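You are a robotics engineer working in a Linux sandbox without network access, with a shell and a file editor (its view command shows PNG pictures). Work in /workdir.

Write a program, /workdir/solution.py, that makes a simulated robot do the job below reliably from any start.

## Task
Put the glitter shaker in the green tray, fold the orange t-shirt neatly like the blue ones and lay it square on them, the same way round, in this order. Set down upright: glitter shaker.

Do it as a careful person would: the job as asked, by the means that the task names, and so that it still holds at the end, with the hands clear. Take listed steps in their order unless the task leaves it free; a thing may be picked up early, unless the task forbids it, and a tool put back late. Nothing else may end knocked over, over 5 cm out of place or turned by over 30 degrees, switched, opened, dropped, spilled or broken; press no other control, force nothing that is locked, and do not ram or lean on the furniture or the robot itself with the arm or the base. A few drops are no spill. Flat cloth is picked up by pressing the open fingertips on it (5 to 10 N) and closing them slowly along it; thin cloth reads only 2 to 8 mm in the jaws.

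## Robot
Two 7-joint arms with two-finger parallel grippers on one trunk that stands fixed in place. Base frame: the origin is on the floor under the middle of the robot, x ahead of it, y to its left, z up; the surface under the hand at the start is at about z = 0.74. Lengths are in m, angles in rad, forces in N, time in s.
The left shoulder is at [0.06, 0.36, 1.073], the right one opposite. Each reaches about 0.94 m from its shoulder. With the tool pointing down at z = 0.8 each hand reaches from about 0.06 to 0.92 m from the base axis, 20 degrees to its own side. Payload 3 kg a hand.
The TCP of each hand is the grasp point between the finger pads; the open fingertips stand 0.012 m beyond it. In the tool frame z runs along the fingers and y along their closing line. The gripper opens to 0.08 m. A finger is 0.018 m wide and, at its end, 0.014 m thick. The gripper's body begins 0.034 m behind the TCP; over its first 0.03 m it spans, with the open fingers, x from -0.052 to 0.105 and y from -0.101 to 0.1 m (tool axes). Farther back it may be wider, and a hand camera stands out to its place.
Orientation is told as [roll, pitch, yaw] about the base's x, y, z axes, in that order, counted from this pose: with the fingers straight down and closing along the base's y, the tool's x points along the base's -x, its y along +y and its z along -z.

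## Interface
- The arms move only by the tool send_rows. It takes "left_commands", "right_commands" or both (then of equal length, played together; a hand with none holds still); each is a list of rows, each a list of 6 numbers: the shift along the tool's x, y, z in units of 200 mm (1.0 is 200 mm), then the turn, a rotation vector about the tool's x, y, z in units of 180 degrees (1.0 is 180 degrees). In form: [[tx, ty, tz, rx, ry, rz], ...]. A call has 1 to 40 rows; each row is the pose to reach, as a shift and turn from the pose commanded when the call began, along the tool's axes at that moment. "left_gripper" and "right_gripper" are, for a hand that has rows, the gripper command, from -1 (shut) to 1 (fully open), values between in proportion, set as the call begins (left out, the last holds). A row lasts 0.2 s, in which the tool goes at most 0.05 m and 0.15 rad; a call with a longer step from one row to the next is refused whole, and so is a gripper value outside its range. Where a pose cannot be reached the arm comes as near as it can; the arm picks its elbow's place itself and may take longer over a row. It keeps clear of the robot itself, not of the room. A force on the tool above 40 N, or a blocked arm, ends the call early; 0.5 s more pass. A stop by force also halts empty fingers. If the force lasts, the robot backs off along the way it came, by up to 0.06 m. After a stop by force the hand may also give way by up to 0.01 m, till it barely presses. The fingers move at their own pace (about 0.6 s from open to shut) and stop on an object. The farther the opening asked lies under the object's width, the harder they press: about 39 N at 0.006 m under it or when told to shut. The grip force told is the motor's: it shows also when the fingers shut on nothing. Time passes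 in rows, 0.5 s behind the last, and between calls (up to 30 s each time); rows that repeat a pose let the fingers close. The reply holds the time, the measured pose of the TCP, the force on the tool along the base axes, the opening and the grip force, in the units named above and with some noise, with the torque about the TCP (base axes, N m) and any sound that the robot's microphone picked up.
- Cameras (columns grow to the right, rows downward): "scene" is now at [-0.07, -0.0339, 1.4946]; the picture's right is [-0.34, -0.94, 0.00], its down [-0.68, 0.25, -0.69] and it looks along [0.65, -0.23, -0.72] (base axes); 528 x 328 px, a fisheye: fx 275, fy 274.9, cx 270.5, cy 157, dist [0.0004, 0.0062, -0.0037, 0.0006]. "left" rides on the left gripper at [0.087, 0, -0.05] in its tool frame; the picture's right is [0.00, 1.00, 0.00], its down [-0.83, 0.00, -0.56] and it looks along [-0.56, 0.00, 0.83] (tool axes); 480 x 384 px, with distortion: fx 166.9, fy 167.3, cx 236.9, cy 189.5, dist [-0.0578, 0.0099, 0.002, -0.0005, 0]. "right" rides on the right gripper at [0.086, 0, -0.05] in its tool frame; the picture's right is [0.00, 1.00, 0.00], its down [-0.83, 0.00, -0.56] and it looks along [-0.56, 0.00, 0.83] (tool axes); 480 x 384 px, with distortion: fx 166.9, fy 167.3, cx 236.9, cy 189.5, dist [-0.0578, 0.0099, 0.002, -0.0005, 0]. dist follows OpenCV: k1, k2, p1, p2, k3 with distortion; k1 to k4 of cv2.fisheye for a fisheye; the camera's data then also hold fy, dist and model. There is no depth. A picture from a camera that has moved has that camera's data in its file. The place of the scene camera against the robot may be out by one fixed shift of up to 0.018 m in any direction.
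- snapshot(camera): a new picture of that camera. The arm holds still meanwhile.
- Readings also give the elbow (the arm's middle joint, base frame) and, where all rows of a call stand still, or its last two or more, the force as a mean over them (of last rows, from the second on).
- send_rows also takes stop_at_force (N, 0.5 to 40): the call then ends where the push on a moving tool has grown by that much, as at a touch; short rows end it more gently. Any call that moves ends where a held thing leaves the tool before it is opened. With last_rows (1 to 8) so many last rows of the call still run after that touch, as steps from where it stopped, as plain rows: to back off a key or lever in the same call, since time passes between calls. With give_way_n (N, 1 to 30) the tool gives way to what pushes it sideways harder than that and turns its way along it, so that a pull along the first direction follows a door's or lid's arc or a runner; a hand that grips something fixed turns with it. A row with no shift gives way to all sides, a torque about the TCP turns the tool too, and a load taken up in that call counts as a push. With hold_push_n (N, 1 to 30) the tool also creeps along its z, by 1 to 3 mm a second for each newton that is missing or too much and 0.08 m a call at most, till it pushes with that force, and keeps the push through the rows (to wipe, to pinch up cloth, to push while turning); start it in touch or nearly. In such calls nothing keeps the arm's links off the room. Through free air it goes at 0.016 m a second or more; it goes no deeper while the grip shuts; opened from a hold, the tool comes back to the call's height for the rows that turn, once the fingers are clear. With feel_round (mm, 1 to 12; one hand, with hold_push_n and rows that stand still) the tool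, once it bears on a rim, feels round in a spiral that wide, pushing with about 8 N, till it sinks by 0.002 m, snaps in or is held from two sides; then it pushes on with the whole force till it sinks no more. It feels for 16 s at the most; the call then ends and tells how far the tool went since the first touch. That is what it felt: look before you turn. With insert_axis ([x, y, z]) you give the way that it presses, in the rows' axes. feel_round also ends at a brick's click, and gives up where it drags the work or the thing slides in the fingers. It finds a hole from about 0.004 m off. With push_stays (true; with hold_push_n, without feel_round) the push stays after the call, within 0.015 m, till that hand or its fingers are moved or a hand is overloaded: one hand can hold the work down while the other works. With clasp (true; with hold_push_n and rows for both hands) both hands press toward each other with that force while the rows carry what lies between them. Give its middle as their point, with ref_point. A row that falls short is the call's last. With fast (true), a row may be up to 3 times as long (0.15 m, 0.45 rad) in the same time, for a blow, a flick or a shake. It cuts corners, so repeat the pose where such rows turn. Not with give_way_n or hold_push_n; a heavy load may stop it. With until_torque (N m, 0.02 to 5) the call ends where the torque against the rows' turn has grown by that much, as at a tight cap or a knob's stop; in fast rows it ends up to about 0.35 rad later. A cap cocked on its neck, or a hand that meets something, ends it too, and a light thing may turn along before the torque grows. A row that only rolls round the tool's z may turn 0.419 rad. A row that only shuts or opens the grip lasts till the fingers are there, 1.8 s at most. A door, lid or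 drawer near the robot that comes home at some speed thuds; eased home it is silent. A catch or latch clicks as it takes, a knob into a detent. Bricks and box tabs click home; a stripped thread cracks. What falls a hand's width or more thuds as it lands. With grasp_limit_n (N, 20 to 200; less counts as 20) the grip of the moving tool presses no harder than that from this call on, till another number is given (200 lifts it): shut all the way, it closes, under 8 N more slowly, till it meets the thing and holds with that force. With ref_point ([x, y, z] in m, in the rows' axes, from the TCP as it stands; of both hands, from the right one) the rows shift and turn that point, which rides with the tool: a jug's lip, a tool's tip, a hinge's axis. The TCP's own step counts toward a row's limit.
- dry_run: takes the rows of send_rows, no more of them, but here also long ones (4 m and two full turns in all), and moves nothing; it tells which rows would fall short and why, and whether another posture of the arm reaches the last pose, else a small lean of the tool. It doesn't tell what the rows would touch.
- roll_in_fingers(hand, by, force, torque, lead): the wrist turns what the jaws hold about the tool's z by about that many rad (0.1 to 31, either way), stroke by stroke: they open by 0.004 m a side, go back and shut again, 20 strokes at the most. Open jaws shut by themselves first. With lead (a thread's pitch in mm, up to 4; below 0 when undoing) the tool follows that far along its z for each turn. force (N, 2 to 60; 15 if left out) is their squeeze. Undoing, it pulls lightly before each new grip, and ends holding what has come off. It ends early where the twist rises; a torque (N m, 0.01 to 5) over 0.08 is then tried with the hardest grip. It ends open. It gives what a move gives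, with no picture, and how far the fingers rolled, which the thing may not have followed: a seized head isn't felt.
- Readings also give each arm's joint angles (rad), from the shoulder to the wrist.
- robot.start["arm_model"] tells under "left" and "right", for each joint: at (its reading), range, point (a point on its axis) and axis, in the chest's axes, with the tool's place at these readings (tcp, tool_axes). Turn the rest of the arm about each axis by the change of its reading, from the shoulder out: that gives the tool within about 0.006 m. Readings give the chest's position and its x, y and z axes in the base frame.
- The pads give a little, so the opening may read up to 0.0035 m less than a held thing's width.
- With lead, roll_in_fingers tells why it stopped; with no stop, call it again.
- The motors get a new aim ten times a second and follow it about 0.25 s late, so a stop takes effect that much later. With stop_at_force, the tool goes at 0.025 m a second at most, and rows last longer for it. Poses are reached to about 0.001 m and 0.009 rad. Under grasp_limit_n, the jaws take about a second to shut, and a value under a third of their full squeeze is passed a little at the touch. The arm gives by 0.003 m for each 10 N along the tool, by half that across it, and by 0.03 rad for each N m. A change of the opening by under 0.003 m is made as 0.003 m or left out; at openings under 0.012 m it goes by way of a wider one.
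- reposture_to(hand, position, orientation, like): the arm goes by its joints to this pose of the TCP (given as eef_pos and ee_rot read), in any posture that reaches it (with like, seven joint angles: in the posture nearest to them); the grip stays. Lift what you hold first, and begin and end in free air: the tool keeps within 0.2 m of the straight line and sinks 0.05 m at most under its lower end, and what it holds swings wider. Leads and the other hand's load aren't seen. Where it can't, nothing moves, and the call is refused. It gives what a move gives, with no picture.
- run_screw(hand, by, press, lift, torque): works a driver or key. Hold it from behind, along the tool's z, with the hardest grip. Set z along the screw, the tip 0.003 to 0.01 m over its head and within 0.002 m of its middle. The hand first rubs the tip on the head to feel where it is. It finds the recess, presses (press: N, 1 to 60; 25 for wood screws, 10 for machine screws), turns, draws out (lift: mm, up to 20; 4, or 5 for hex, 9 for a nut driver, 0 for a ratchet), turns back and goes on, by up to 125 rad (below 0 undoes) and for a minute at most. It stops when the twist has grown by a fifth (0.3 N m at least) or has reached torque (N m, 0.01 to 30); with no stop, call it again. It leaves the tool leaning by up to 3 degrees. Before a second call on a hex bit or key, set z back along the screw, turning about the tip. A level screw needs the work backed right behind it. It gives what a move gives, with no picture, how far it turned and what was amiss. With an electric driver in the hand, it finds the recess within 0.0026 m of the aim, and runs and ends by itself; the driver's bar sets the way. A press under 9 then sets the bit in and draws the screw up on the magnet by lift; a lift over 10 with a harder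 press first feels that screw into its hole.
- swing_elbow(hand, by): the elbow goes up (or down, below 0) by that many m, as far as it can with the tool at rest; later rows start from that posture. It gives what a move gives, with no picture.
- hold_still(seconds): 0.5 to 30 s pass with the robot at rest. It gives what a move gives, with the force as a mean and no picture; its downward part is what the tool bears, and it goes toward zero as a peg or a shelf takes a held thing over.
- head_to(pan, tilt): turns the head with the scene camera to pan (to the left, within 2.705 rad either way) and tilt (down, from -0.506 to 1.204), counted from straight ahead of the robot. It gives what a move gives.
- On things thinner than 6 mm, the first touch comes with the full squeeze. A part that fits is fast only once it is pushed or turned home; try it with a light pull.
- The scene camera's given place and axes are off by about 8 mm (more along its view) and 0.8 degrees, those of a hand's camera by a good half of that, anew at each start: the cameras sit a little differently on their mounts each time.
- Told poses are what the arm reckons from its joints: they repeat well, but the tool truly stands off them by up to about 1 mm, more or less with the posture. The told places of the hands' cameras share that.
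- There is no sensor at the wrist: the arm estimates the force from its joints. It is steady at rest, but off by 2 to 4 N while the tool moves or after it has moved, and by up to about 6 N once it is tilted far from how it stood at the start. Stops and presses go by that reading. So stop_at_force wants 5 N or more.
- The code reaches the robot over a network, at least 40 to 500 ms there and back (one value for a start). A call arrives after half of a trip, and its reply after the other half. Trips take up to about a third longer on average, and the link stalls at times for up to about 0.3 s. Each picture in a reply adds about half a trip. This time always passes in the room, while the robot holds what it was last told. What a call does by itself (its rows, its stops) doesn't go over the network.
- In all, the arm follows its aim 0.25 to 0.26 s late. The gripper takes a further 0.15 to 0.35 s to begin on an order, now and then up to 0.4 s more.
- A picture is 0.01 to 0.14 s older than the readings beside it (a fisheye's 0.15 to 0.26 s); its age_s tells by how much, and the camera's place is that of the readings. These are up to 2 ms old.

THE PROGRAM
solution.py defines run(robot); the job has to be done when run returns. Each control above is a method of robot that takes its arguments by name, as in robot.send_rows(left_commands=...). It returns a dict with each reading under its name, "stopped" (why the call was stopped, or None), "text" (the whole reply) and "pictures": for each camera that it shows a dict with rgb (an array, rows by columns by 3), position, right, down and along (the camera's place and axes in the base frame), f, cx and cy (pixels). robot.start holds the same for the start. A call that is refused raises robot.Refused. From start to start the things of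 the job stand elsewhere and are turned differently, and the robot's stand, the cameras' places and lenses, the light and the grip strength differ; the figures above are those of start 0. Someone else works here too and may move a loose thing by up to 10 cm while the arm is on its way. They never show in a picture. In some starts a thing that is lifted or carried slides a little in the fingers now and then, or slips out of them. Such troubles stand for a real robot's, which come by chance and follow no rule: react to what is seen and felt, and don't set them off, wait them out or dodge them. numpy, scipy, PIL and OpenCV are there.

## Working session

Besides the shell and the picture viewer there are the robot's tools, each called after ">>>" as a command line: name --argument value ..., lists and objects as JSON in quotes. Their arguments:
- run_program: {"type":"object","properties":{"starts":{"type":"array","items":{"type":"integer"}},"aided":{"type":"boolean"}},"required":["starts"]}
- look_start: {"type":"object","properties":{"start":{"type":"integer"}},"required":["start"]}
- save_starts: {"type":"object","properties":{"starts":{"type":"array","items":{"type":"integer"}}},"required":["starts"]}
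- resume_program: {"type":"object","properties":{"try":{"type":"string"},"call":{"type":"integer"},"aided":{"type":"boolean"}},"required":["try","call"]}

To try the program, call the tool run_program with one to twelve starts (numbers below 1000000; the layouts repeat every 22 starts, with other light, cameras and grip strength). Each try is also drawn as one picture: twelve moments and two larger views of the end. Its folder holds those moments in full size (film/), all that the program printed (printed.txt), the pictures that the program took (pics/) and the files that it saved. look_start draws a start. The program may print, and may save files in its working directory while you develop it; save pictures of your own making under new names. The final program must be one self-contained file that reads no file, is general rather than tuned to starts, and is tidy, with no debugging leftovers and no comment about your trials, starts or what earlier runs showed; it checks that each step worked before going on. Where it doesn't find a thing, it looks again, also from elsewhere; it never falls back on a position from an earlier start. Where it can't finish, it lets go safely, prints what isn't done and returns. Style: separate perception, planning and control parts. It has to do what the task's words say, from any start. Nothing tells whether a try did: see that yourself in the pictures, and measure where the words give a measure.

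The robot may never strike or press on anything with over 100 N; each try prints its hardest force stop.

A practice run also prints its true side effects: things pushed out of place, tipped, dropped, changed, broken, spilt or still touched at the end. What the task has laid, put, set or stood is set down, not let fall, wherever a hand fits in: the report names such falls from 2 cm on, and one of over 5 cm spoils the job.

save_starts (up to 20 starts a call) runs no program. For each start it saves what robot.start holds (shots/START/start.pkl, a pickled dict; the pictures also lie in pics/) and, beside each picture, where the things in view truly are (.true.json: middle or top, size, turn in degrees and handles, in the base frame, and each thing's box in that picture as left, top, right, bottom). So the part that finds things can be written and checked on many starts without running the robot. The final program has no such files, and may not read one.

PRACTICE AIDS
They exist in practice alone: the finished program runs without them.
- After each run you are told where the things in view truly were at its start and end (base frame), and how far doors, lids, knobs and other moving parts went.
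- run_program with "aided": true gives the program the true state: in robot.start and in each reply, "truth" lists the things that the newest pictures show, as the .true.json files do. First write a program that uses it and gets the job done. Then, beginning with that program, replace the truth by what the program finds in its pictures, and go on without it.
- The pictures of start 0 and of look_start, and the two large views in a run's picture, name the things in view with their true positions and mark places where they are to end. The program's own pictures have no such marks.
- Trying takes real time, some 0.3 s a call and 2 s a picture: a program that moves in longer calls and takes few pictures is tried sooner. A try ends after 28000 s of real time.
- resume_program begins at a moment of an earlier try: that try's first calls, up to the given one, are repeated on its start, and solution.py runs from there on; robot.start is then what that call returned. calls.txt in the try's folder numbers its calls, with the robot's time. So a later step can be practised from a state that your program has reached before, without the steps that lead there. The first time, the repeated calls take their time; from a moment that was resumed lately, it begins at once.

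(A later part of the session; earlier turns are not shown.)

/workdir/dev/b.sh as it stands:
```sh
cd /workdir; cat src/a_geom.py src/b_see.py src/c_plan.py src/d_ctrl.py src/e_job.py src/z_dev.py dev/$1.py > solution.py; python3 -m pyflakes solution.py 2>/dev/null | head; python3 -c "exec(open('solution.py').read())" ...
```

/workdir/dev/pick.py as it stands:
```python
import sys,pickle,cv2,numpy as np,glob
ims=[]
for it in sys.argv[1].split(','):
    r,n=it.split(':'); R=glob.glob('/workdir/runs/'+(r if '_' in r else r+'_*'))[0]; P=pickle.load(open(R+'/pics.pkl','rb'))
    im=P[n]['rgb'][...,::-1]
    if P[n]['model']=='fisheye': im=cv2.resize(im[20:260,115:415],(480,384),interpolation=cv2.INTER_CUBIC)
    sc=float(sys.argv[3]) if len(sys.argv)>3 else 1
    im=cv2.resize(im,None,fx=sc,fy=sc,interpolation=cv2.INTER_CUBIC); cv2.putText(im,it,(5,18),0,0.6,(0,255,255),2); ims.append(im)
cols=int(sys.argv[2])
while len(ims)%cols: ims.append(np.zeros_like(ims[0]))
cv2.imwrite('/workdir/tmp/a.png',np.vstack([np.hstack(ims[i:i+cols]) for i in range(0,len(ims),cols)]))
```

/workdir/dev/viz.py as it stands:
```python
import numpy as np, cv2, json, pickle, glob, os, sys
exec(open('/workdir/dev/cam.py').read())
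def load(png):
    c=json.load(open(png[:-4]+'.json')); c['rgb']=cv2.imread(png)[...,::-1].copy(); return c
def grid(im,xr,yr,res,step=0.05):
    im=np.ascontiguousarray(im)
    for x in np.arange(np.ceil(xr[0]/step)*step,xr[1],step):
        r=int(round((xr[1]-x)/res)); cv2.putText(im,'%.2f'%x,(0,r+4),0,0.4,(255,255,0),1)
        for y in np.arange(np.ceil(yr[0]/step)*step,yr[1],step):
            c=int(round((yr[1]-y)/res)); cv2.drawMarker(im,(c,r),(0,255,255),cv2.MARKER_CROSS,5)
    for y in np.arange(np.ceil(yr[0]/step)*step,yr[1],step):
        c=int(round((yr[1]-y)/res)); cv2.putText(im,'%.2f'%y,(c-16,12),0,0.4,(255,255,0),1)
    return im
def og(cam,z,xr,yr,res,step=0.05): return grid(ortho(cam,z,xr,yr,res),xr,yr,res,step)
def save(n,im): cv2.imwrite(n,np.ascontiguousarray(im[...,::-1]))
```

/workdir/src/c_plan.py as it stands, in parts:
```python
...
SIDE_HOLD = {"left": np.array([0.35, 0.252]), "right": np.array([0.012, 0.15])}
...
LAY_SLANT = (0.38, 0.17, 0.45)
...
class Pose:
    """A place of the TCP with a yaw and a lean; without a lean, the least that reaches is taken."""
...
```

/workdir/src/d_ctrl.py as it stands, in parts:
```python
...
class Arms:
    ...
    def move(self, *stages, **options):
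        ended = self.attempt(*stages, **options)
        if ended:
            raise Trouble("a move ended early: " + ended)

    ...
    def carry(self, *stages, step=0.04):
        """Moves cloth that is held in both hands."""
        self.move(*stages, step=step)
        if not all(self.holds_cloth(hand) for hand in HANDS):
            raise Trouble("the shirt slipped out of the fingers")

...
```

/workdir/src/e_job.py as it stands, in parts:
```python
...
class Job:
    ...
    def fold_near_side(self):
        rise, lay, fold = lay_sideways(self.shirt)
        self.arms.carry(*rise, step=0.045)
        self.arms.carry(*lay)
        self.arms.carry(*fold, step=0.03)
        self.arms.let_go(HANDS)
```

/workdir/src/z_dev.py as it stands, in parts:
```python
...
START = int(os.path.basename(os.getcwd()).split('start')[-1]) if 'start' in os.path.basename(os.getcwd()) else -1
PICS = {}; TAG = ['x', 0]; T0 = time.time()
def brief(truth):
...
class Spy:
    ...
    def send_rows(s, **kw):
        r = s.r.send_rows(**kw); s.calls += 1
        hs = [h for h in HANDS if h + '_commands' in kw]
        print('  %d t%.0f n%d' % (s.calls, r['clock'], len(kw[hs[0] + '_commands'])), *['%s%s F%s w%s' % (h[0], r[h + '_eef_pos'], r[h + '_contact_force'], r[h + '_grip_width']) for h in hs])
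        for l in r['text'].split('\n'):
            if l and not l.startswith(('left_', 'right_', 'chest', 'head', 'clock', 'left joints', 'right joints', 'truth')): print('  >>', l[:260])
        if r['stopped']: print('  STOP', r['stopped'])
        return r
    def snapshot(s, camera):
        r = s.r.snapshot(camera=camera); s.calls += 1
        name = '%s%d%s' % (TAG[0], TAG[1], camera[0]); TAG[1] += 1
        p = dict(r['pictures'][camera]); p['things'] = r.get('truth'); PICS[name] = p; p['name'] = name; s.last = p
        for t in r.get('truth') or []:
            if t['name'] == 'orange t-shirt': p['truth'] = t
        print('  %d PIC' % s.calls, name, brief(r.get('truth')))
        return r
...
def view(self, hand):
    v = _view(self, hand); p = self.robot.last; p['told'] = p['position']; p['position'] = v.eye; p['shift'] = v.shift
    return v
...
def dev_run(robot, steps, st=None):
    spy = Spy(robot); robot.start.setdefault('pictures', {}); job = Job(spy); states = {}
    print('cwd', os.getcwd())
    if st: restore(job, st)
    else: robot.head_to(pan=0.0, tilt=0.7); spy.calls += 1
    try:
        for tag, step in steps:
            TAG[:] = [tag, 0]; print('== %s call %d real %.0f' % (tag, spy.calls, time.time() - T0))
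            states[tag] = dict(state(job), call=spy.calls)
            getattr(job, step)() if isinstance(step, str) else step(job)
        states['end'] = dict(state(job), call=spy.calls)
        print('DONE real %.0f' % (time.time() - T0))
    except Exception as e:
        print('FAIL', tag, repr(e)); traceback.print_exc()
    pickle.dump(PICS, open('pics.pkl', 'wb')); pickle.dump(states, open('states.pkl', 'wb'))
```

>>> run_program --starts '[2,4,9,10]' --aided true

```text
start 2: the program ran to its end; ended at 29 s after 19 calls; force stops 0; side effects: none; picture: runs/036_start2/film.png
truly, at the start (base frame, m): glitter shaker middle [0.601, -0.095, 0.766], turned 126.0 degrees; green tray top [0.816, 0.404, 0.744], turned -93.0 degrees; orange t-shirt middle [0.703, 0.163, 0.75], its own corners (two of the hem, then the upper outer ends) [[0.64, 0.257, 0.767], [0.619, 0.216, 0.742], [0.704, 0.347, 0.758], [0.672, -0.108, 0.741]], the middle of its top edge [0.672, 0.083, 0.772], 42% lying open; folded blue t-shirt middle [0.715, -0.383, 0.771], turned -82.0 degrees; small tray middle [0.816, 0.404, 0.752], turned -93.0 degrees; folded blue t-shirt middle [0.728, -0.383, 0.75], turned -84.0 degrees
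truly, at the end (base frame, m): glitter shaker middle [0.807, 0.403, 0.77], turned 126.0 degrees; green tray top [0.816, 0.404, 0.744], turned -93.0 degrees; orange t-shirt middle [0.703, 0.163, 0.75], its own corners (two of the hem, then the upper outer ends) [[0.64, 0.257, 0.767], [0.619, 0.216, 0.742], [0.704, 0.347, 0.758], [0.672, -0.108, 0.741]], the middle of its top edge [0.672, 0.083, 0.772], 42% lying open; small tray middle [0.816, 0.404, 0.752], turned -93.0 degrees; folded blue t-shirt middle [0.715, -0.383, 0.771], turned -82.0 degrees; folded blue t-shirt middle [0.728, -0.383, 0.75], turned -84.0 degrees
small t [0.816, 0.404, 0.752] -93.0 0
== b call 4 real 5
  5 PIC b0r glitter [0.601, -0.095, 0.766] 126.0 0 | shirt ABCD [[0.64, 0.257, 0.767], [0.619, 0.216, 0.742], [0.704, 0.347, 0.758], [0.672, -0.108, 0.741]] N [0.672, 0.083, 0.772] | folded  [0.715, -0.383, 0.771] -82.0 0 | folded  [0.728, -0.383, 0.75] -84.0 0 | small t [0.816, 0.404, 0.752] -93.0 0
  6 t7 n1 r[0.6202, -0.4398, 1.0202] F[0.7, -1.0, 1.1] w0.08
  7 PIC b1l glitter [0.601, -0.095, 0.766] 126.0 0 | shirt ABCD [[0.64, 0.257, 0.767], [0.619, 0.216, 0.742], [0.704, 0.347, 0.758], [0.672, -0.108, 0.741]] N [0.672, 0.083, 0.772] | folded  [0.715, -0.383, 0.771] -82.0 0 | folded  [0.728, -0.383, 0.75] -84.0 0 | small t [0.816, 0.404, 0.752] -93.0 0
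  8 t11 n13 l[0.5977, -0.0931, 0.8495] F[-1.0, -0.1, 1.8] w0.08
  9 PIC b2l glitter [0.601, -0.095, 0.766] 126.0 0 | shirt ABCD [[0.64, 0.257, 0.767], [0.619, 0.216, 0.742], [0.704, 0.347, 0.758], [0.672, -0.108, 0.741]] N [0.672, 0.083, 0.772] | folded  [0.715, -0.383, 0.771] -82.0 0 | folded  [0.728, -0.383, 0.75] -84.0 0
  10 t13 n5 l[0.6023, -0.0961, 0.7741] F[-0.9, -0.1, 1.8] w0.08
  11 t16 n1 l[0.6021, -0.096, 0.7737] F[-0.8, 0.0, 1.6] w0.035
  12 t19 n14 l[0.8072, 0.4031, 0.8393] F[-0.1, 0.0, 0.5] w0.035
  13 t20 n2 l[0.8077, 0.4032, 0.8076] F[-0.1, 0.3, -0.1] w0.035
  14 t23 n9 l[0.8079, 0.403, 0.7775] F[-0.9, 0.6, 1.9] w0.035
  >> stopped in row 9 (left hand): the force on the tool changed by as much as was asked; the commanded pose now lies on the row's line, as far along as the tool got
  STOP stopped in row 9 (left hand): the force on the tool changed by as much as was asked; the commanded pose now lies on the row's line, as far along as the tool got
  15 t24 n1 l[0.8079, 0.4029, 0.7775] F[-1.0, 0.5, 2.0] w0.058
  16 t26 n5 l[0.8074, 0.4033, 0.8871] F[0.4, 0.8, 1.0] w0.058
  17 t28 n3 l[0.7447, 0.4033, 0.9699] F[0.3, 0.1, 0.6] w0.08
  18 PIC b3l glitter [0.807, 0.403, 0.77] 126.0 0 | shirt ABCD [[0.64, 0.257, 0.767], [0.619, 0.216, 0.742], [0.704, 0.347, 0.758], [0.672, -0.108, 0.741]] N [0.672, 0.083, 0.772] | small t [0.816, 0.404, 0.752] -93.0 0 | folded  [0.715, -0.383, 0.771] -82.0 0 | folded  [0.728, -0.383, 0.75] -84.0 0
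  19 PIC b4l glitter [0.807, 0.403, 0.77] 126.0 0 | shirt ABCD [[0.64, 0.257, 0.767], [0.619, 0.216, 0.742], [0.704, 0.347, 0.758], [0.672, -0.108, 0.741]] N [0.672, 0.083, 0.772] | small t [0.816, 0.404, 0.752] -93.0 0 | folded  [0.715, -0.383, 0.771] -82.0 0 | folded  [0.728, -0.383, 0.75] -84.0 0
DONE real 31

start 4: the program ran to its end; ended at 31 s after 24 calls; force stops 0; side effects: none; picture: runs/036_start4/film.png
truly, at the start (base frame, m): glitter shaker middle [0.614, -0.151, 0.766], turned -164.0 degrees; green tray top [0.773, 0.347, 0.744], turned -77.0 degrees; orange t-shirt middle [0.79, 0.103, 0.75], its own corners (two of the hem, then the upper outer ends) [[0.739, 0.204, 0.767], [0.713, 0.166, 0.742], [0.813, 0.286, 0.758], [0.728, -0.162, 0.741]], the middle of its top edge [0.75, 0.027, 0.772], 42% lying open; folded blue t-shirt middle [0.77, -0.452, 0.771], turned -61.0 degrees; small tray middle [0.773, 0.347, 0.752], turned -77.0 degrees; folded blue t-shirt middle [0.782, -0.453, 0.75], turned -64.0 degrees
truly, at the end (base frame, m): glitter shaker middle [0.77, 0.345, 0.77], turned -165.0 degrees; green tray top [0.773, 0.347, 0.744], turned -77.0 degrees; orange t-shirt middle [0.79, 0.103, 0.75], its own corners (two of the hem, then the upper outer ends) [[0.739, 0.204, 0.767], [0.713, 0.166, 0.742], [0.813, 0.286, 0.758], [0.728, -0.162, 0.741]], the middle of its top edge [0.75, 0.027, 0.772], 42% lying open; small tray middle [0.773, 0.347, 0.752], turned -77.0 degrees; folded blue t-shirt middle [0.77, -0.452, 0.771], turned -61.0 degrees
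771] -61.0 0 | folded  [0.782, -0.453, 0.75] -64.0 0
  10 t11 n5 l[0.6143, -0.1522, 0.7737] F[-0.7, -2.4, -0.7] w0.08
  11 t14 n1 l[0.6142, -0.1522, 0.7738] F[-0.7, -2.4, -0.7] w0.0351
  12 t17 n14 l[0.7692, 0.3443, 0.839] F[-1.5, 0.0, -0.9] w0.0351
  13 t18 n2 l[0.7691, 0.3451, 0.8081] F[-0.8, 0.1, -0.4] w0.0351
  14 t21 n9 l[0.7697, 0.3455, 0.7778] F[0.3, -0.3, 0.3] w0.0351
  >> stopped in row 9 (left hand): the force on the tool changed by as much as was asked; the commanded pose now lies on the row's line, as far along as the tool got
  STOP stopped in row 9 (left hand): the force on the tool changed by as much as was asked; the commanded pose now lies on the row's line, as far along as the tool got
  15 t22 n1 l[0.7697, 0.3456, 0.7778] F[0.1, -0.4, 0.2] w0.058
  16 t24 n5 l[0.7688, 0.3447, 0.8873] F[0.0, -1.7, -1.0] w0.058
  17 t26 n3 l[0.7067, 0.3443, 0.9685] F[-0.7, -1.0, -0.1] w0.08
  18 PIC b3l glitter [0.77, 0.345, 0.77] -165.0 0 | shirt ABCD [[0.739, 0.204, 0.767], [0.713, 0.166, 0.742], [0.813, 0.286, 0.758], [0.728, -0.162, 0.741]] N [0.75, 0.027, 0.772] | small t [0.773, 0.347, 0.752] -77.0 0 | folded  [0.77, -0.452, 0.771] -61.0 0 | folded  [0.782, -0.453, 0.75] -64.0 0
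  19 PIC b4l glitter [0.77, 0.345, 0.77] -165.0 0 | shirt ABCD [[0.739, 0.204, 0.767], [0.713, 0.166, 0.742], [0.813, 0.286, 0.758], [0.728, -0.162, 0.741]] N [0.75, 0.027, 0.772] | small t [0.773, 0.347, 0.752] -77.0 0 | folded  [0.77, -0.452, 0.771] -61.0 0 | folded  [0.782, -0.453, 0.75] -64.0 0
  20 PIC b5r glitter [0.77, 0.345, 0.77] -165.0 0 | shirt ABCD [[0.739, 0.204, 0.767], [0.713, 0.166, 0.742], [0.813, 0.286, 0.758], [0.728, -0.162, 0.741]] N [0.75, 0.027, 0.772] | small t [0.773, 0.347, 0.752] -77.0 0 | folded  [0.77, -0.452, 0.771] -61.0 0 | folded  [0.782, -0.453, 0.75] -64.0 0
  21 t28 n4 r[0.5498, -0.3003, 1.0295] F[1.5, -1.8, 0.6] w0.08
  22 PIC b6r glitter [0.77, 0.345, 0.77] -165.0 0 | shirt ABCD [[0.739, 0.204, 0.767], [0.713, 0.166, 0.742], [0.813, 0.286, 0.758], [0.728, -0.162, 0.741]] N [0.75, 0.027, 0.772] | small t [0.773, 0.347, 0.752] -77.0 0 | folded  [0.77, -0.452, 0.771] -61.0 0 | folded  [0.782, -0.453, 0.75] -64.0 0
  23 t30 n6 r[0.7, -0.0998, 1.0308] F[0.3, -1.6, 2.3] w0.08
  24 PIC b7r glitter [0.77, 0.345, 0.77] -165.0 0 | shirt ABCD [[0.739, 0.204, 0.767], [0.713, 0.166, 0.742], [0.813, 0.286, 0.758], [0.728, -0.162, 0.741]] N [0.75, 0.027, 0.772] | small t [0.773, 0.347, 0.752] -77.0 0 | folded  [0.77, -0.452, 0.771] -61.0 0
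DONE real 38

start 9: the program ran to its end; ended at 41 s after 29 calls; force stops 0; side effects: none; picture: runs/036_start9/film.png
truly, at the start (base frame, m): glitter shaker middle [0.795, -0.336, 0.766], turned 140.0 degrees; green tray top [0.691, 0.269, 0.744], turned -60.0 degrees; orange t-shirt middle [0.772, -0.007, 0.75], its own corners (two of the hem, then the upper outer ends) [[0.705, 0.084, 0.767], [0.686, 0.043, 0.742], [0.764, 0.178, 0.758], [0.754, -0.279, 0.741]], the middle of its top edge [0.745, -0.088, 0.772], 42% lying open; small tray middle [0.691, 0.269, 0.752], turned -60.0 degrees; folded blue t-shirt middle [0.768, -0.55, 0.771], turned -63.0 degrees
truly, at the end (base frame, m): glitter shaker middle [0.687, 0.273, 0.77], turned 169.0 degrees; green tray top [0.692, 0.269, 0.744], turned -60.0 degrees; orange t-shirt middle [0.772, -0.007, 0.75], its own corners (two of the hem, then the upper outer ends) [[0.705, 0.084, 0.767], [0.686, 0.043, 0.742], [0.764, 0.178, 0.758], [0.754, -0.279, 0.741]], the middle of its top edge [0.745, -0.088, 0.772], 42% lying open; small tray middle [0.692, 0.269, 0.752], turned -60.0 degrees; folded blue t-shirt middle [0.768, -0.55, 0.771], turned -63.0 degrees; folded blue t-shirt middle [0.781, -0.552, 0.75], turned -65.0 degrees
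 as far along as the tool got
  STOP stopped in row 9 (right hand): the force on the tool changed by as much as was asked; the commanded pose now lies on the row's line, as far along as the tool got
  14 t18 n1 r[0.6289, -0.1806, 0.7741] F[-0.4, -0.3, 0.4] w0.0578
  15 t20 n5 r[0.6283, -0.1806, 0.8834] F[-0.7, -0.9, -0.5] w0.0578
  16 t22 n7 r[0.6204, -0.4402, 1.0198] F[-2.0, -0.2, 0.8] w0.0578
  17 PIC b2l glitter [0.629, -0.181, 0.766] 168.0 0 | shirt ABCD [[0.705, 0.084, 0.767], [0.686, 0.043, 0.742], [0.764, 0.178, 0.758], [0.754, -0.279, 0.741]] N [0.745, -0.088, 0.772] | folded  [0.768, -0.55, 0.771] -63.0 0 | small t [0.691, 0.269, 0.752] -60.0 0 | folded  [0.781, -0.552, 0.75] -65.0 0
  18 t26 n15 l[0.6291, -0.1799, 0.8488] F[-0.7, 0.7, -0.6] w0.0799
  19 PIC b3l glitter [0.629, -0.181, 0.766] 168.0 0 | shirt ABCD [[0.705, 0.084, 0.767], [0.686, 0.043, 0.742], [0.764, 0.178, 0.758], [0.754, -0.279, 0.741]] N [0.745, -0.088, 0.772] | folded  [0.768, -0.55, 0.771] -63.0 0 | folded  [0.781, -0.552, 0.75] -65.0 0
  20 t27 n5 l[0.6313, -0.1815, 0.7742] F[-0.7, -0.1, 0.9] w0.0799
  21 t29 n1 l[0.6313, -0.1815, 0.7742] F[-0.8, 0.0, 1.2] w0.0348
  22 t32 n12 l[0.6893, 0.2722, 0.8388] F[-1.7, -0.1, 0.7] w0.0348
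  23 t33 n2 l[0.6894, 0.2723, 0.8077] F[-0.5, 0.8, -0.2] w0.0348
  24 t36 n9 l[0.6892, 0.273, 0.7781] F[-0.6, 0.0, 1.4] w0.0348
  >> stopped in row 9 (left hand): the force on the tool changed by as much as was asked; the commanded pose now lies on the row's line, as far along as the tool got
  STOP stopped in row 9 (left hand): the force on the tool changed by as much as was asked; the commanded pose now lies on the row's line, as far along as the tool got
  25 t37 n1 l[0.6892, 0.273, 0.7781] F[-0.4, 0.1, 1.2] w0.0578
  26 t39 n5 l[0.6892, 0.2728, 0.8878] F[0.6, -0.2, -0.5] w0.0578
  27 t40 n3 l[0.6259, 0.2724, 0.9699] F[1.0, 0.3, 0.5] w0.0799
  28 PIC b4l glitter [0.687, 0.273, 0.77] 169.0 0 | shirt ABCD [[0.705, 0.084, 0.767], [0.686, 0.043, 0.742], [0.764, 0.178, 0.758], [0.754, -0.279, 0.741]] N [0.745, -0.088, 0.772] | small t [0.692, 0.269, 0.752] -60.0 0 | folded  [0.768, -0.55, 0.771] -63.0 0 | folded  [0.781, -0.552, 0.75] -65.0 0
  29 PIC b5l glitter [0.687, 0.273, 0.77] 169.0 0 | shirt ABCD [[0.705, 0.084, 0.767], [0.686, 0.043, 0.742], [0.764, 0.178, 0.758], [0.754, -0.279, 0.741]] N [0.745, -0.088, 0.772] | small t [0.692, 0.269, 0.752] -60.0 0 | folded  [0.768, -0.55, 0.771] -63.0 0 | folded  [0.781, -0.552, 0.75] -65.0 0
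DONE real 48

start 10: the program ran to its end; ended at 43 s after 31 calls; force stops 0; side effects: none; picture: runs/036_start10/film.png
truly, at the start (base frame, m): glitter shaker middle [0.734, -0.351, 0.766], turned 2.0 degrees; green tray top [0.616, 0.283, 0.744], turned -90.0 degrees; orange t-shirt middle [0.725, -0.001, 0.75], its own corners (two of the hem, then the upper outer ends) [[0.665, 0.096, 0.767], [0.643, 0.056, 0.742], [0.732, 0.184, 0.758], [0.685, -0.27, 0.741]], the middle of its top edge [0.691, -0.08, 0.772], 42% lying open; small tray middle [0.616, 0.283, 0.752], turned -90.0 degrees
truly, at the end (base frame, m): glitter shaker middle [0.613, 0.284, 0.77], turned 16.0 degrees; green tray top [0.616, 0.283, 0.744], turned -90.0 degrees; orange t-shirt middle [0.725, -0.001, 0.75], its own corners (two of the hem, then the upper outer ends) [[0.665, 0.096, 0.767], [0.643, 0.056, 0.742], [0.732, 0.184, 0.758], [0.685, -0.27, 0.741]], the middle of its top edge [0.691, -0.08, 0.772], 42% lying open; small tray middle [0.616, 0.283, 0.752], turned -90.0 degrees; folded blue t-shirt middle [0.804, -0.514, 0.771], turned -88.0 degrees; folded blue t-shirt middle [0.813, -0.52, 0.75], turned -90.0 degrees
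ot
  STOP stopped in row 9 (right hand): the force on the tool changed by as much as was asked; the commanded pose now lies on the row's line, as far along as the tool got
  16 t20 n1 r[0.5795, -0.1504, 0.7736] F[0.0, -2.9, -0.6] w0.0582
  17 t22 n5 r[0.5789, -0.1512, 0.8832] F[-1.0, -2.3, -0.2] w0.0582
  18 t24 n7 r[0.6206, -0.44, 1.0199] F[0.3, -2.1, -0.6] w0.0582
  19 PIC b3l glitter [0.579, -0.15, 0.766] 16.0 0 | shirt ABCD [[0.665, 0.096, 0.767], [0.643, 0.056, 0.742], [0.732, 0.184, 0.758], [0.685, -0.27, 0.741]] N [0.691, -0.08, 0.772] | small t [0.616, 0.283, 0.752] -90.0 0 | folded  [0.804, -0.514, 0.771] -88.0 0 | folded  [0.813, -0.52, 0.75] -90.0 0
  20 t27 n14 l[0.5782, -0.1496, 0.8488] F[-1.1, 1.0, 0.0] w0.0799
  21 PIC b4l glitter [0.579, -0.15, 0.766] 16.0 0 | shirt ABCD [[0.665, 0.096, 0.767], [0.643, 0.056, 0.742], [0.732, 0.184, 0.758], [0.685, -0.27, 0.741]] N [0.691, -0.08, 0.772] | folded  [0.804, -0.514, 0.771] -88.0 0 | folded  [0.813, -0.52, 0.75] -90.0 0 | small t [0.616, 0.283, 0.752] -90.0 0
  22 t29 n5 l[0.5798, -0.1503, 0.7743] F[-0.6, 1.3, -0.2] w0.0799
  23 t32 n1 l[0.5799, -0.1504, 0.7735] F[-0.3, 1.6, -0.7] w0.0351
  24 t35 n12 l[0.6136, 0.2839, 0.8393] F[-0.9, 0.7, -0.5] w0.0351
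  25 t36 n2 l[0.6134, 0.284, 0.8083] F[0.7, 0.7, -0.5] w0.0351
  26 t39 n9 l[0.6132, 0.2837, 0.7776] F[-2.0, 1.5, -0.4] w0.0351
  >> stopped in row 9 (left hand): the force on the tool changed by as much as was asked; the commanded pose now lies on the row's line, as far along as the tool got
  STOP stopped in row 9 (left hand): the force on the tool changed by as much as was asked; the commanded pose now lies on the row's line, as far along as the tool got
  27 t40 n1 l[0.6132, 0.2837, 0.7775] F[-2.0, 1.5, -0.5] w0.0582
  28 t42 n5 l[0.6132, 0.2841, 0.8877] F[-0.7, 1.5, -0.2] w0.0582
  29 t43 n3 l[0.5512, 0.2846, 0.9695] F[0.1, 0.5, -1.2] w0.0799
  30 PIC b5l glitter [0.613, 0.284, 0.77] 16.0 0 | shirt ABCD [[0.665, 0.096, 0.767], [0.643, 0.056, 0.742], [0.732, 0.184, 0.758], [0.685, -0.27, 0.741]] N [0.691, -0.08, 0.772] | small t [0.616, 0.283, 0.752] -90.0 0 | folded  [0.804, -0.514, 0.771] -88.0 0 | folded  [0.813, -0.52, 0.75] -90.0 0
  31 PIC b6l glitter [0.613, 0.284, 0.77] 16.0 0 | shirt ABCD [[0.665, 0.096, 0.767], [0.643, 0.056, 0.742], [0.732, 0.184, 0.758], [0.685, -0.27, 0.741]] N [0.691, -0.08, 0.772] | small t [0.616, 0.283, 0.752] -90.0 0 | folded  [0.804, -0.514, 0.771] -88.0 0 | folded  [0.813, -0.52, 0.75] -90.0 0
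DONE real 49
```

```bash
cd /workdir; grep cwd runs/036_start4/printed.txt; python3 dev/pick.py 036_start4:b4l,036_start9:b5l,036_start2:b2l 3
```

```text
cwd /workdir/runs/036_start4
```

View /workdir/tmp/a.png

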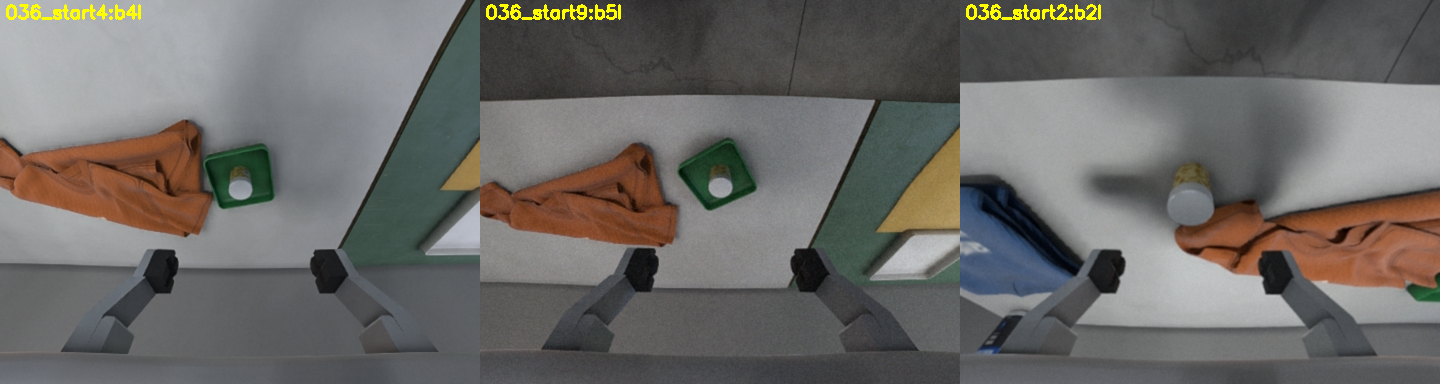

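```bash
cd /workdir; python3 - <<'E'
s=open('src/z_dev.py').read()
s=s.replace("PICS = {};","FILM = set(); import sys; _out = sys.stdout\nPICS = {};")
s=s.replace("""        if r['stopped']: print('  STOP', r['stopped'])
""","""        if TAG[0] in FILM and len(kw[hs[0] + '_commands']) > 6: s.snapshot('scene')
""")
s=s.replace("    print('cwd', os.getcwd())\n","    sys.stdout = open('log.txt', 'w', buffering=1); verdict = 'DONE'\n")
s=s.replace("print('FAIL', tag, repr(e)); traceback.print_exc()","print('FAIL', tag, repr(e)); traceback.print_exc(file=sys.stdout); verdict = 'FAIL %s %r' % (tag, e)")
s+="    sys.stdout = _out; print(verdict[:160])\n"
s+='''def overview(job):
    y = job.shirt.origin[1]
    job.arms.move(dict(left=Pose([0.66, y + 0.35, 1.04], 0.0), right=Pose([0.66, y + 0.04, 1.04], 0.0)))
    job.eyes.view('left'); job.eyes.view('right')
'''
open('src/z_dev.py','w').write(s)
s=open('src/e_job.py').read()
s=s.replace('''        self.arms.carry(*lay)
''','''        self.arms.carry(*lay[:2])
        self.arms.carry(*lay[2:])
''')
open('src/e_job.py','w').write(s)
E
cat > dev/t1.py <<'E'
def run(robot):
    global LAY_SLANT
    v=START%4
    if v==1: SIDE_HOLD['left']=np.array([0.368,0.255])
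    if v==2: LAY_SLANT=(0.52,0.22,0.55)
    if v==3: LAY_SLANT=(0.38,0.17,0.2)
    FILM.update('cd')
    dev_run(robot, [('a','survey'),('b','place_shaker'),('c','spread_shirt'),('d','fold_near_side'),('e',overview)])
E
bash dev/b.sh t1
```

```text
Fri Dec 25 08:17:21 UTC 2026
```

>>> run_program --starts '[0,1,2,3,4,9,10,7]' --aided true

```text
start 0: the program ran to its end; ended at 106 s after 66 calls; force stops 0; side effects: none; picture: runs/037_start0/film.png
truly, at the start (base frame, m): glitter shaker middle [0.706, -0.282, 0.766], turned 119.0 degrees; green tray top [0.74, 0.353, 0.744], turned -93.0 degrees; orange t-shirt middle [0.704, 0.06, 0.75], its own corners (two of the hem, then the upper outer ends) [[0.644, 0.157, 0.767], [0.622, 0.117, 0.742], [0.71, 0.245, 0.758], [0.664, -0.209, 0.741]], the middle of its top edge [0.67, -0.019, 0.772], 42% lying open; small tray middle [0.74, 0.353, 0.752], turned -93.0 degrees
truly, at the end (base frame, m): glitter shaker middle [0.739, 0.352, 0.77], turned 147.0 degrees; green tray top [0.74, 0.353, 0.744], turned -93.0 degrees; orange t-shirt middle [0.649, 0.013, 0.749], its own corners (two of the hem, then the upper outer ends) [[0.744, -0.18, 0.748], [0.56, -0.208, 0.765], [0.651, 0.095, 0.787], [0.831, 0.099, 0.746]], the middle of its top edge [0.594, 0.216, 0.742], 55% lying open; small tray middle [0.74, 0.353, 0.752], turned -93.0 degrees; folded blue t-shirt middle [0.719, -0.49, 0.771], turned -92.0 degrees
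DONE

start 1: the program ran to its end; ended at 69 s after 47 calls; force stops 0; side effects: hs tee is still touched; picture: runs/037_start1/film.png
truly, at the start (base frame, m): glitter shaker middle [0.626, -0.147, 0.766], turned 40.0 degrees; green tray top [0.696, 0.459, 0.744], turned -90.0 degrees; orange t-shirt middle [0.681, 0.139, 0.75], its own corners (two of the hem, then the upper outer ends) [[0.613, 0.23, 0.767], [0.594, 0.188, 0.742], [0.671, 0.324, 0.757], [0.665, -0.133, 0.741]], the middle of its top edge [0.654, 0.058, 0.772], 42% lying open; folded blue t-shirt middle [0.697, -0.363, 0.771], turned -82.0 degrees; folded blue t-shirt middle [0.711, -0.364, 0.75], turned -85.0 degrees; small tray middle [0.696, 0.459, 0.752], turned -90.0 degrees
truly, at the end (base frame, m): glitter shaker middle [0.691, 0.458, 0.77], turned 12.0 degrees; green tray top [0.696, 0.459, 0.744], turned -90.0 degrees; orange t-shirt middle [0.896, 0.194, 1.059], its own corners (two of the hem, then the upper outer ends) [[0.937, -0.073, 0.935], [0.919, -0.013, 1.233], [0.852, 0.361, 1.292], [0.903, 0.264, 0.778]], the middle of its top edge [0.897, 0.383, 1.035], 13% lying open
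FAIL d Trouble('a move ended early: out of reach')

start 2: the program ran to its end; ended at 97 s after 56 calls; force stops 0; side effects: none; picture: runs/037_start2/film.png
truly, at the start (base frame, m): glitter shaker middle [0.601, -0.095, 0.766], turned 126.0 degrees; green tray top [0.816, 0.404, 0.744], turned -93.0 degrees; orange t-shirt middle [0.703, 0.163, 0.75], its own corners (two of the hem, then the upper outer ends) [[0.64, 0.257, 0.767], [0.619, 0.216, 0.742], [0.704, 0.347, 0.758], [0.672, -0.108, 0.741]], the middle of its top edge [0.672, 0.083, 0.772], 42% lying open; folded blue t-shirt middle [0.715, -0.383, 0.771], turned -82.0 degrees; small tray middle [0.816, 0.404, 0.752], turned -93.0 degrees; folded blue t-shirt middle [0.728, -0.383, 0.75], turned -84.0 degrees
truly, at the end (base frame, m): glitter shaker middle [0.808, 0.404, 0.77], turned 126.0 degrees; green tray top [0.816, 0.404, 0.744], turned -93.0 degrees; orange t-shirt middle [0.646, 0.058, 0.749], its own corners (two of the hem, then the upper outer ends) [[0.756, -0.037, 0.742], [0.531, -0.129, 0.759], [0.663, 0.169, 0.765], [0.84, 0.158, 0.741]], the middle of its top edge [0.588, 0.254, 0.742], 49% lying open; small tray middle [0.816, 0.404, 0.752], turned -93.0 degrees; folded blue t-shirt middle [0.715, -0.383, 0.771], turned -82.0 degrees; folded blue t-shirt middle [0.728, -0.383, 0.75], turned -84.0 degrees
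DONE

start 3: the program ran to its end; ended at 48 s after 37 calls; force stops 0; side effects: hs glitter is still touched; picture: runs/037_start3/film.png
truly, at the start (base frame, m): glitter shaker middle [0.651, -0.239, 0.766], turned -115.0 degrees; green tray top [0.706, 0.353, 0.744], turned -100.0 degrees; orange t-shirt middle [0.744, 0.058, 0.75], its own corners (two of the hem, then the upper outer ends) [[0.685, 0.155, 0.767], [0.662, 0.115, 0.742], [0.752, 0.243, 0.758], [0.703, -0.211, 0.741]], the middle of its top edge [0.71, -0.021, 0.772], 42% lying open; small tray middle [0.706, 0.353, 0.752], turned -100.0 degrees; folded blue t-shirt middle [0.81, -0.46, 0.771], turned -93.0 degrees
truly, at the end (base frame, m): glitter shaker middle [0.622, -0.428, 1.013], turned -128.0 degrees; green tray top [0.706, 0.353, 0.744], turned -100.0 degrees; orange t-shirt middle [0.744, 0.058, 0.75], its own corners (two of the hem, then the upper outer ends) [[0.685, 0.155, 0.767], [0.662, 0.115, 0.742], [0.752, 0.243, 0.758], [0.703, -0.211, 0.741]], the middle of its top edge [0.71, -0.021, 0.772], 42% lying open; folded blue t-shirt middle [0.81, -0.46, 0.771], turned -93.0 degrees; small tray middle [0.706, 0.353, 0.752], turned -100.0 degrees; folded blue t-shirt middle [0.819, -0.471, 0.75], turned -95.0 degrees
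FAIL b Trouble('cannot find the shaker')

start 4: the program ran to its end; ended at 48 s after 36 calls; force stops 0; side effects: hs glitter is still touched; picture: runs/037_start4/film.png
truly, at the start (base frame, m): glitter shaker middle [0.614, -0.151, 0.766], turned -164.0 degrees; green tray top [0.773, 0.347, 0.744], turned -77.0 degrees; orange t-shirt middle [0.79, 0.103, 0.75], its own corners (two of the hem, then the upper outer ends) [[0.739, 0.204, 0.767], [0.713, 0.166, 0.742], [0.813, 0.286, 0.758], [0.728, -0.162, 0.741]], the middle of its top edge [0.75, 0.027, 0.772], 42% lying open; folded blue t-shirt middle [0.77, -0.452, 0.771], turned -61.0 degrees; small tray middle [0.773, 0.347, 0.752], turned -77.0 degrees; folded blue t-shirt middle [0.782, -0.453, 0.75], turned -64.0 degrees
truly, at the end (base frame, m): glitter shaker middle [0.551, 0.377, 1.022], turned -166.0 degrees; green tray top [0.773, 0.347, 0.744], turned -77.0 degrees; orange t-shirt middle [0.79, 0.103, 0.75], its own corners (two of the hem, then the upper outer ends) [[0.739, 0.204, 0.767], [0.713, 0.166, 0.742], [0.813, 0.286, 0.758], [0.728, -0.162, 0.741]], the middle of its top edge [0.75, 0.027, 0.772], 42% lying open; folded blue t-shirt middle [0.77, -0.452, 0.771], turned -61.0 degrees; folded blue t-shirt middle [0.782, -0.453, 0.75], turned -64.0 degrees; small tray middle [0.773, 0.347, 0.752], turned -77.0 degrees
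FAIL b Trouble('cannot find the shaker')

start 9: the program ran to its end; ended at 103 s after 70 calls; force stops 0; side effects: none; picture: runs/037_start9/film.png
truly, at the start (base frame, m): glitter shaker middle [0.795, -0.336, 0.766], turned 140.0 degrees; green tray top [0.691, 0.269, 0.744], turned -60.0 degrees; orange t-shirt middle [0.772, -0.007, 0.75], its own corners (two of the hem, then the upper outer ends) [[0.705, 0.084, 0.767], [0.686, 0.043, 0.742], [0.764, 0.178, 0.758], [0.754, -0.279, 0.741]], the middle of its top edge [0.745, -0.088, 0.772], 42% lying open; small tray middle [0.691, 0.269, 0.752], turned -60.0 degrees; folded blue t-shirt middle [0.768, -0.55, 0.771], turned -63.0 degrees
truly, at the end (base frame, m): glitter shaker middle [0.689, 0.273, 0.77], turned 153.0 degrees; green tray top [0.692, 0.269, 0.744], turned -60.0 degrees; orange t-shirt middle [0.654, -0.045, 0.744], its own corners (two of the hem, then the upper outer ends) [[0.788, -0.292, 0.742], [0.603, -0.304, 0.757], [0.706, 0.055, 0.781], [0.862, 0.082, 0.744]], the middle of its top edge [0.603, 0.171, 0.742], 67% lying open; small tray middle [0.692, 0.269, 0.752], turned -60.0 degrees; folded blue t-shirt middle [0.768, -0.55, 0.771], turned -63.0 degrees; folded blue t-shirt middle [0.781, -0.552, 0.75], turned -65.0 degrees
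DONE

start 10: the program ran to its end; ended at 111 s after 67 calls; force stops 0; side effects: none; picture: runs/037_start10/film.png
truly, at the start (base frame, m): glitter shaker middle [0.734, -0.351, 0.766], turned 2.0 degrees; green tray top [0.616, 0.283, 0.744], turned -90.0 degrees; orange t-shirt middle [0.725, -0.001, 0.75], its own corners (two of the hem, then the upper outer ends) [[0.665, 0.096, 0.767], [0.643, 0.056, 0.742], [0.732, 0.184, 0.758], [0.685, -0.27, 0.741]], the middle of its top edge [0.691, -0.08, 0.772], 42% lying open; small tray middle [0.616, 0.283, 0.752], turned -90.0 degrees
truly, at the end (base frame, m): glitter shaker middle [0.613, 0.284, 0.77], turned 15.0 degrees; green tray top [0.616, 0.283, 0.744], turned -90.0 degrees; orange t-shirt middle [0.649, -0.082, 0.75], its own corners (two of the hem, then the upper outer ends) [[0.797, -0.232, 0.742], [0.521, -0.276, 0.745], [0.655, -0.026, 0.772], [0.838, 0.023, 0.741]], the middle of its top edge [0.581, 0.118, 0.742], 54% lying open; small tray middle [0.616, 0.283, 0.752], turned -90.0 degrees; folded blue t-shirt middle [0.804, -0.514, 0.771], turned -88.0 degrees; folded blue t-shirt middle [0.813, -0.52, 0.75], turned -90.0 degrees
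DONE

start 7: the program ran to its end; ended at 141 s after 71 calls; force stops 0; side effects: none; picture: runs/037_start7/film.png
truly, at the start (base frame, m): glitter shaker middle [0.628, -0.2, 0.766], turned -127.0 degrees; green tray top [0.749, 0.37, 0.744], turned -69.0 degrees; orange t-shirt middle [0.815, 0.041, 0.75], its own corners (two of the hem, then the upper outer ends) [[0.745, 0.131, 0.767], [0.727, 0.089, 0.742], [0.802, 0.226, 0.758], [0.804, -0.231, 0.741]], the middle of its top edge [0.79, -0.041, 0.772], 42% lying open; small tray middle [0.749, 0.37, 0.752], turned -69.0 degrees; folded blue t-shirt middle [0.714, -0.446, 0.771], turned -91.0 degrees; folded blue t-shirt middle [0.724, -0.455, 0.75], turned -94.0 degrees
truly, at the end (base frame, m): glitter shaker middle [0.742, 0.366, 0.77], turned -124.0 degrees; green tray top [0.749, 0.37, 0.744], turned -69.0 degrees; orange t-shirt middle [0.654, 0.044, 0.746], its own corners (two of the hem, then the upper outer ends) [[0.783, -0.203, 0.742], [0.598, -0.201, 0.755], [0.698, 0.145, 0.781], [0.869, 0.17, 0.743]], the middle of its top edge [0.603, 0.256, 0.742], 68% lying open; small tray middle [0.749, 0.37, 0.752], turned -69.0 degrees; folded blue t-shirt middle [0.714, -0.446, 0.771], turned -91.0 degrees; folded blue t-shirt middle [0.724, -0.455, 0.75], turned -94.0 degrees
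DONE
```

```bash
cd /workdir; cat > dev/lg.sh <<'E'
# lg.sh run start from-tag : short log
awk -v t="== $3" 'index($0,t)==1{p=1} p' /workdir/runs/$1_start$2/log.txt | sed -e 's/ | folded[^|]*//g' -e 's/ | small t[^|]*//' -e 's/; the commanded pose now.*//' | if [ -z "$5" ]; then sed -e 's/\(PIC [a-z0-9]*\).*/\1/'; else cat; fi | cut -c1-${W:-200} | head -${4:-60}
E
bash dev/lg.sh 037 3 b 24; bash dev/lg.sh 037 1 d 12;  grep -h "^==\|DONE" runs/037_start{0,7}/log.txt; grep -c PIC runs/037_start*/log.txt | tr '\n' ' '; python3 dev/multi.py 037 0,2,9,10,7 e0l 0.746 0.47 0.92 -0.34 0.32 0.0013 3
```

```text
== b call 4 real 5
  5 PIC b0r
  6 t4 n1 l[0.5802, 0.3998, 1.02] F[-0.5, -1.0, 1.3] w0.08
  7 t6 n7 r[0.6525, -0.2411, 0.849] F[0.2, 0.8, 2.3] w0.08
  8 PIC b1r
  9 t8 n5 r[0.6507, -0.2421, 0.7746] F[0.2, 0.1, 0.6] w0.08
  10 t11 n1 r[0.6507, -0.2422, 0.7743] F[-0.1, -0.2, 0.4] w0.0363
  11 t12 n4 r[0.5994, -0.2105, 0.8391] F[0.2, 0.9, 0.5] w0.0363
  12 t13 n2 r[0.5994, -0.2104, 0.8036] F[0.0, -0.1, -0.9] w0.0363
  13 t16 n9 r[0.6, -0.2104, 0.7738] F[0.4, 0.6, 0.7] w0.0351
  >> stopped in row 9 (right hand): the force on the tool changed by as much as was asked
  14 t17 n1 r[0.6, -0.2104, 0.7738] F[0.5, 0.8, 0.4] w0.0581
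  15 t18 n5 r[0.5993, -0.2103, 0.8835] F[0.6, 0.0, -0.1] w0.0581
  16 t20 n6 r[0.62, -0.4398, 1.0205] F[-0.3, 0.4, 0.2] w0.0581
  17 PIC b2l
  18 t24 n16 l[0.5997, -0.2107, 0.8496] F[0.2, -0.5, 1.3] w0.08
  19 PIC b3l
  20 t28 n17 l[0.5798, 0.3997, 1.0208] F[-0.4, -0.2, 0.9] w0.08 r[0.6203, -0.4399, 1.0197] F[0.4, -0.3, -0.7] w0.0581
  21 PIC b4r
  22 t30 n4 r[0.55, -0.2997, 1.03] F[1.5, -0.6, 0.4] w0.0581
  23 PIC b5r
  24 t32 n6 r[0.6998, -0.0989, 1.0293] F[0.9, -0.7, 0.1] w0.0581
  25 PIC b6r
  26 t34 n9 r[0.7202, -0.5003, 1.03] F[0.4, -1.3, 0.7] w0.0581
== d call 43 real 182
  44 t66 n18 l[0.7196, 0.3176, 1.2799] F[-0.4, 1.5, 0.6] w0.0024 r[0.7207, -0.0532, 1.3146] F[0.5, -0.1, -0.7] w0.0034
  45 PIC d0s
  46 t69 n13 l[0.854, 0.3609, 1.2894] F[0.2, 2.6, -0.5] w0.0024 r[0.9116, -0.0036, 1.248] F[0.6, -0.4, 0.2] w0.003
  >> right hand out of reach, approached as far as the arm can: row 7 (row 7: the arm is stretched; short by 0.005 m and 0.017 rad)
  47 PIC d1s
FAIL d Trouble('a move ended early: out of reach')
Traceback (most recent call last):
  File "solution.py", line 832, in dev_run
    getattr(job, step)() if isinstance(step, str) else step(job)
    ~~~~~~~~~~~~~~~~~~^^
  File "solution.py", line 775, in fold_near_side
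== a call 1 real 1
== b call 4 real 6
== c call 29 real 50
== d call 53 real 318
== e call 63 real 423
DONE real 427
== a call 1 real 1
== b call 4 real 7
== c call 34 real 53
== d call 58 real 262
== e call 68 real 394
DONE real 399
runs/037_start0/log.txt:22 runs/037_start1/log.txt:17 runs/037_start10/log.txt:22 runs/037_start2/log.txt:21 runs/037_start3/log.txt:15 runs/037_start4/log.txt:16 runs/037_start7/log.txt:25 runs/037_start9/log.txt:23 
```

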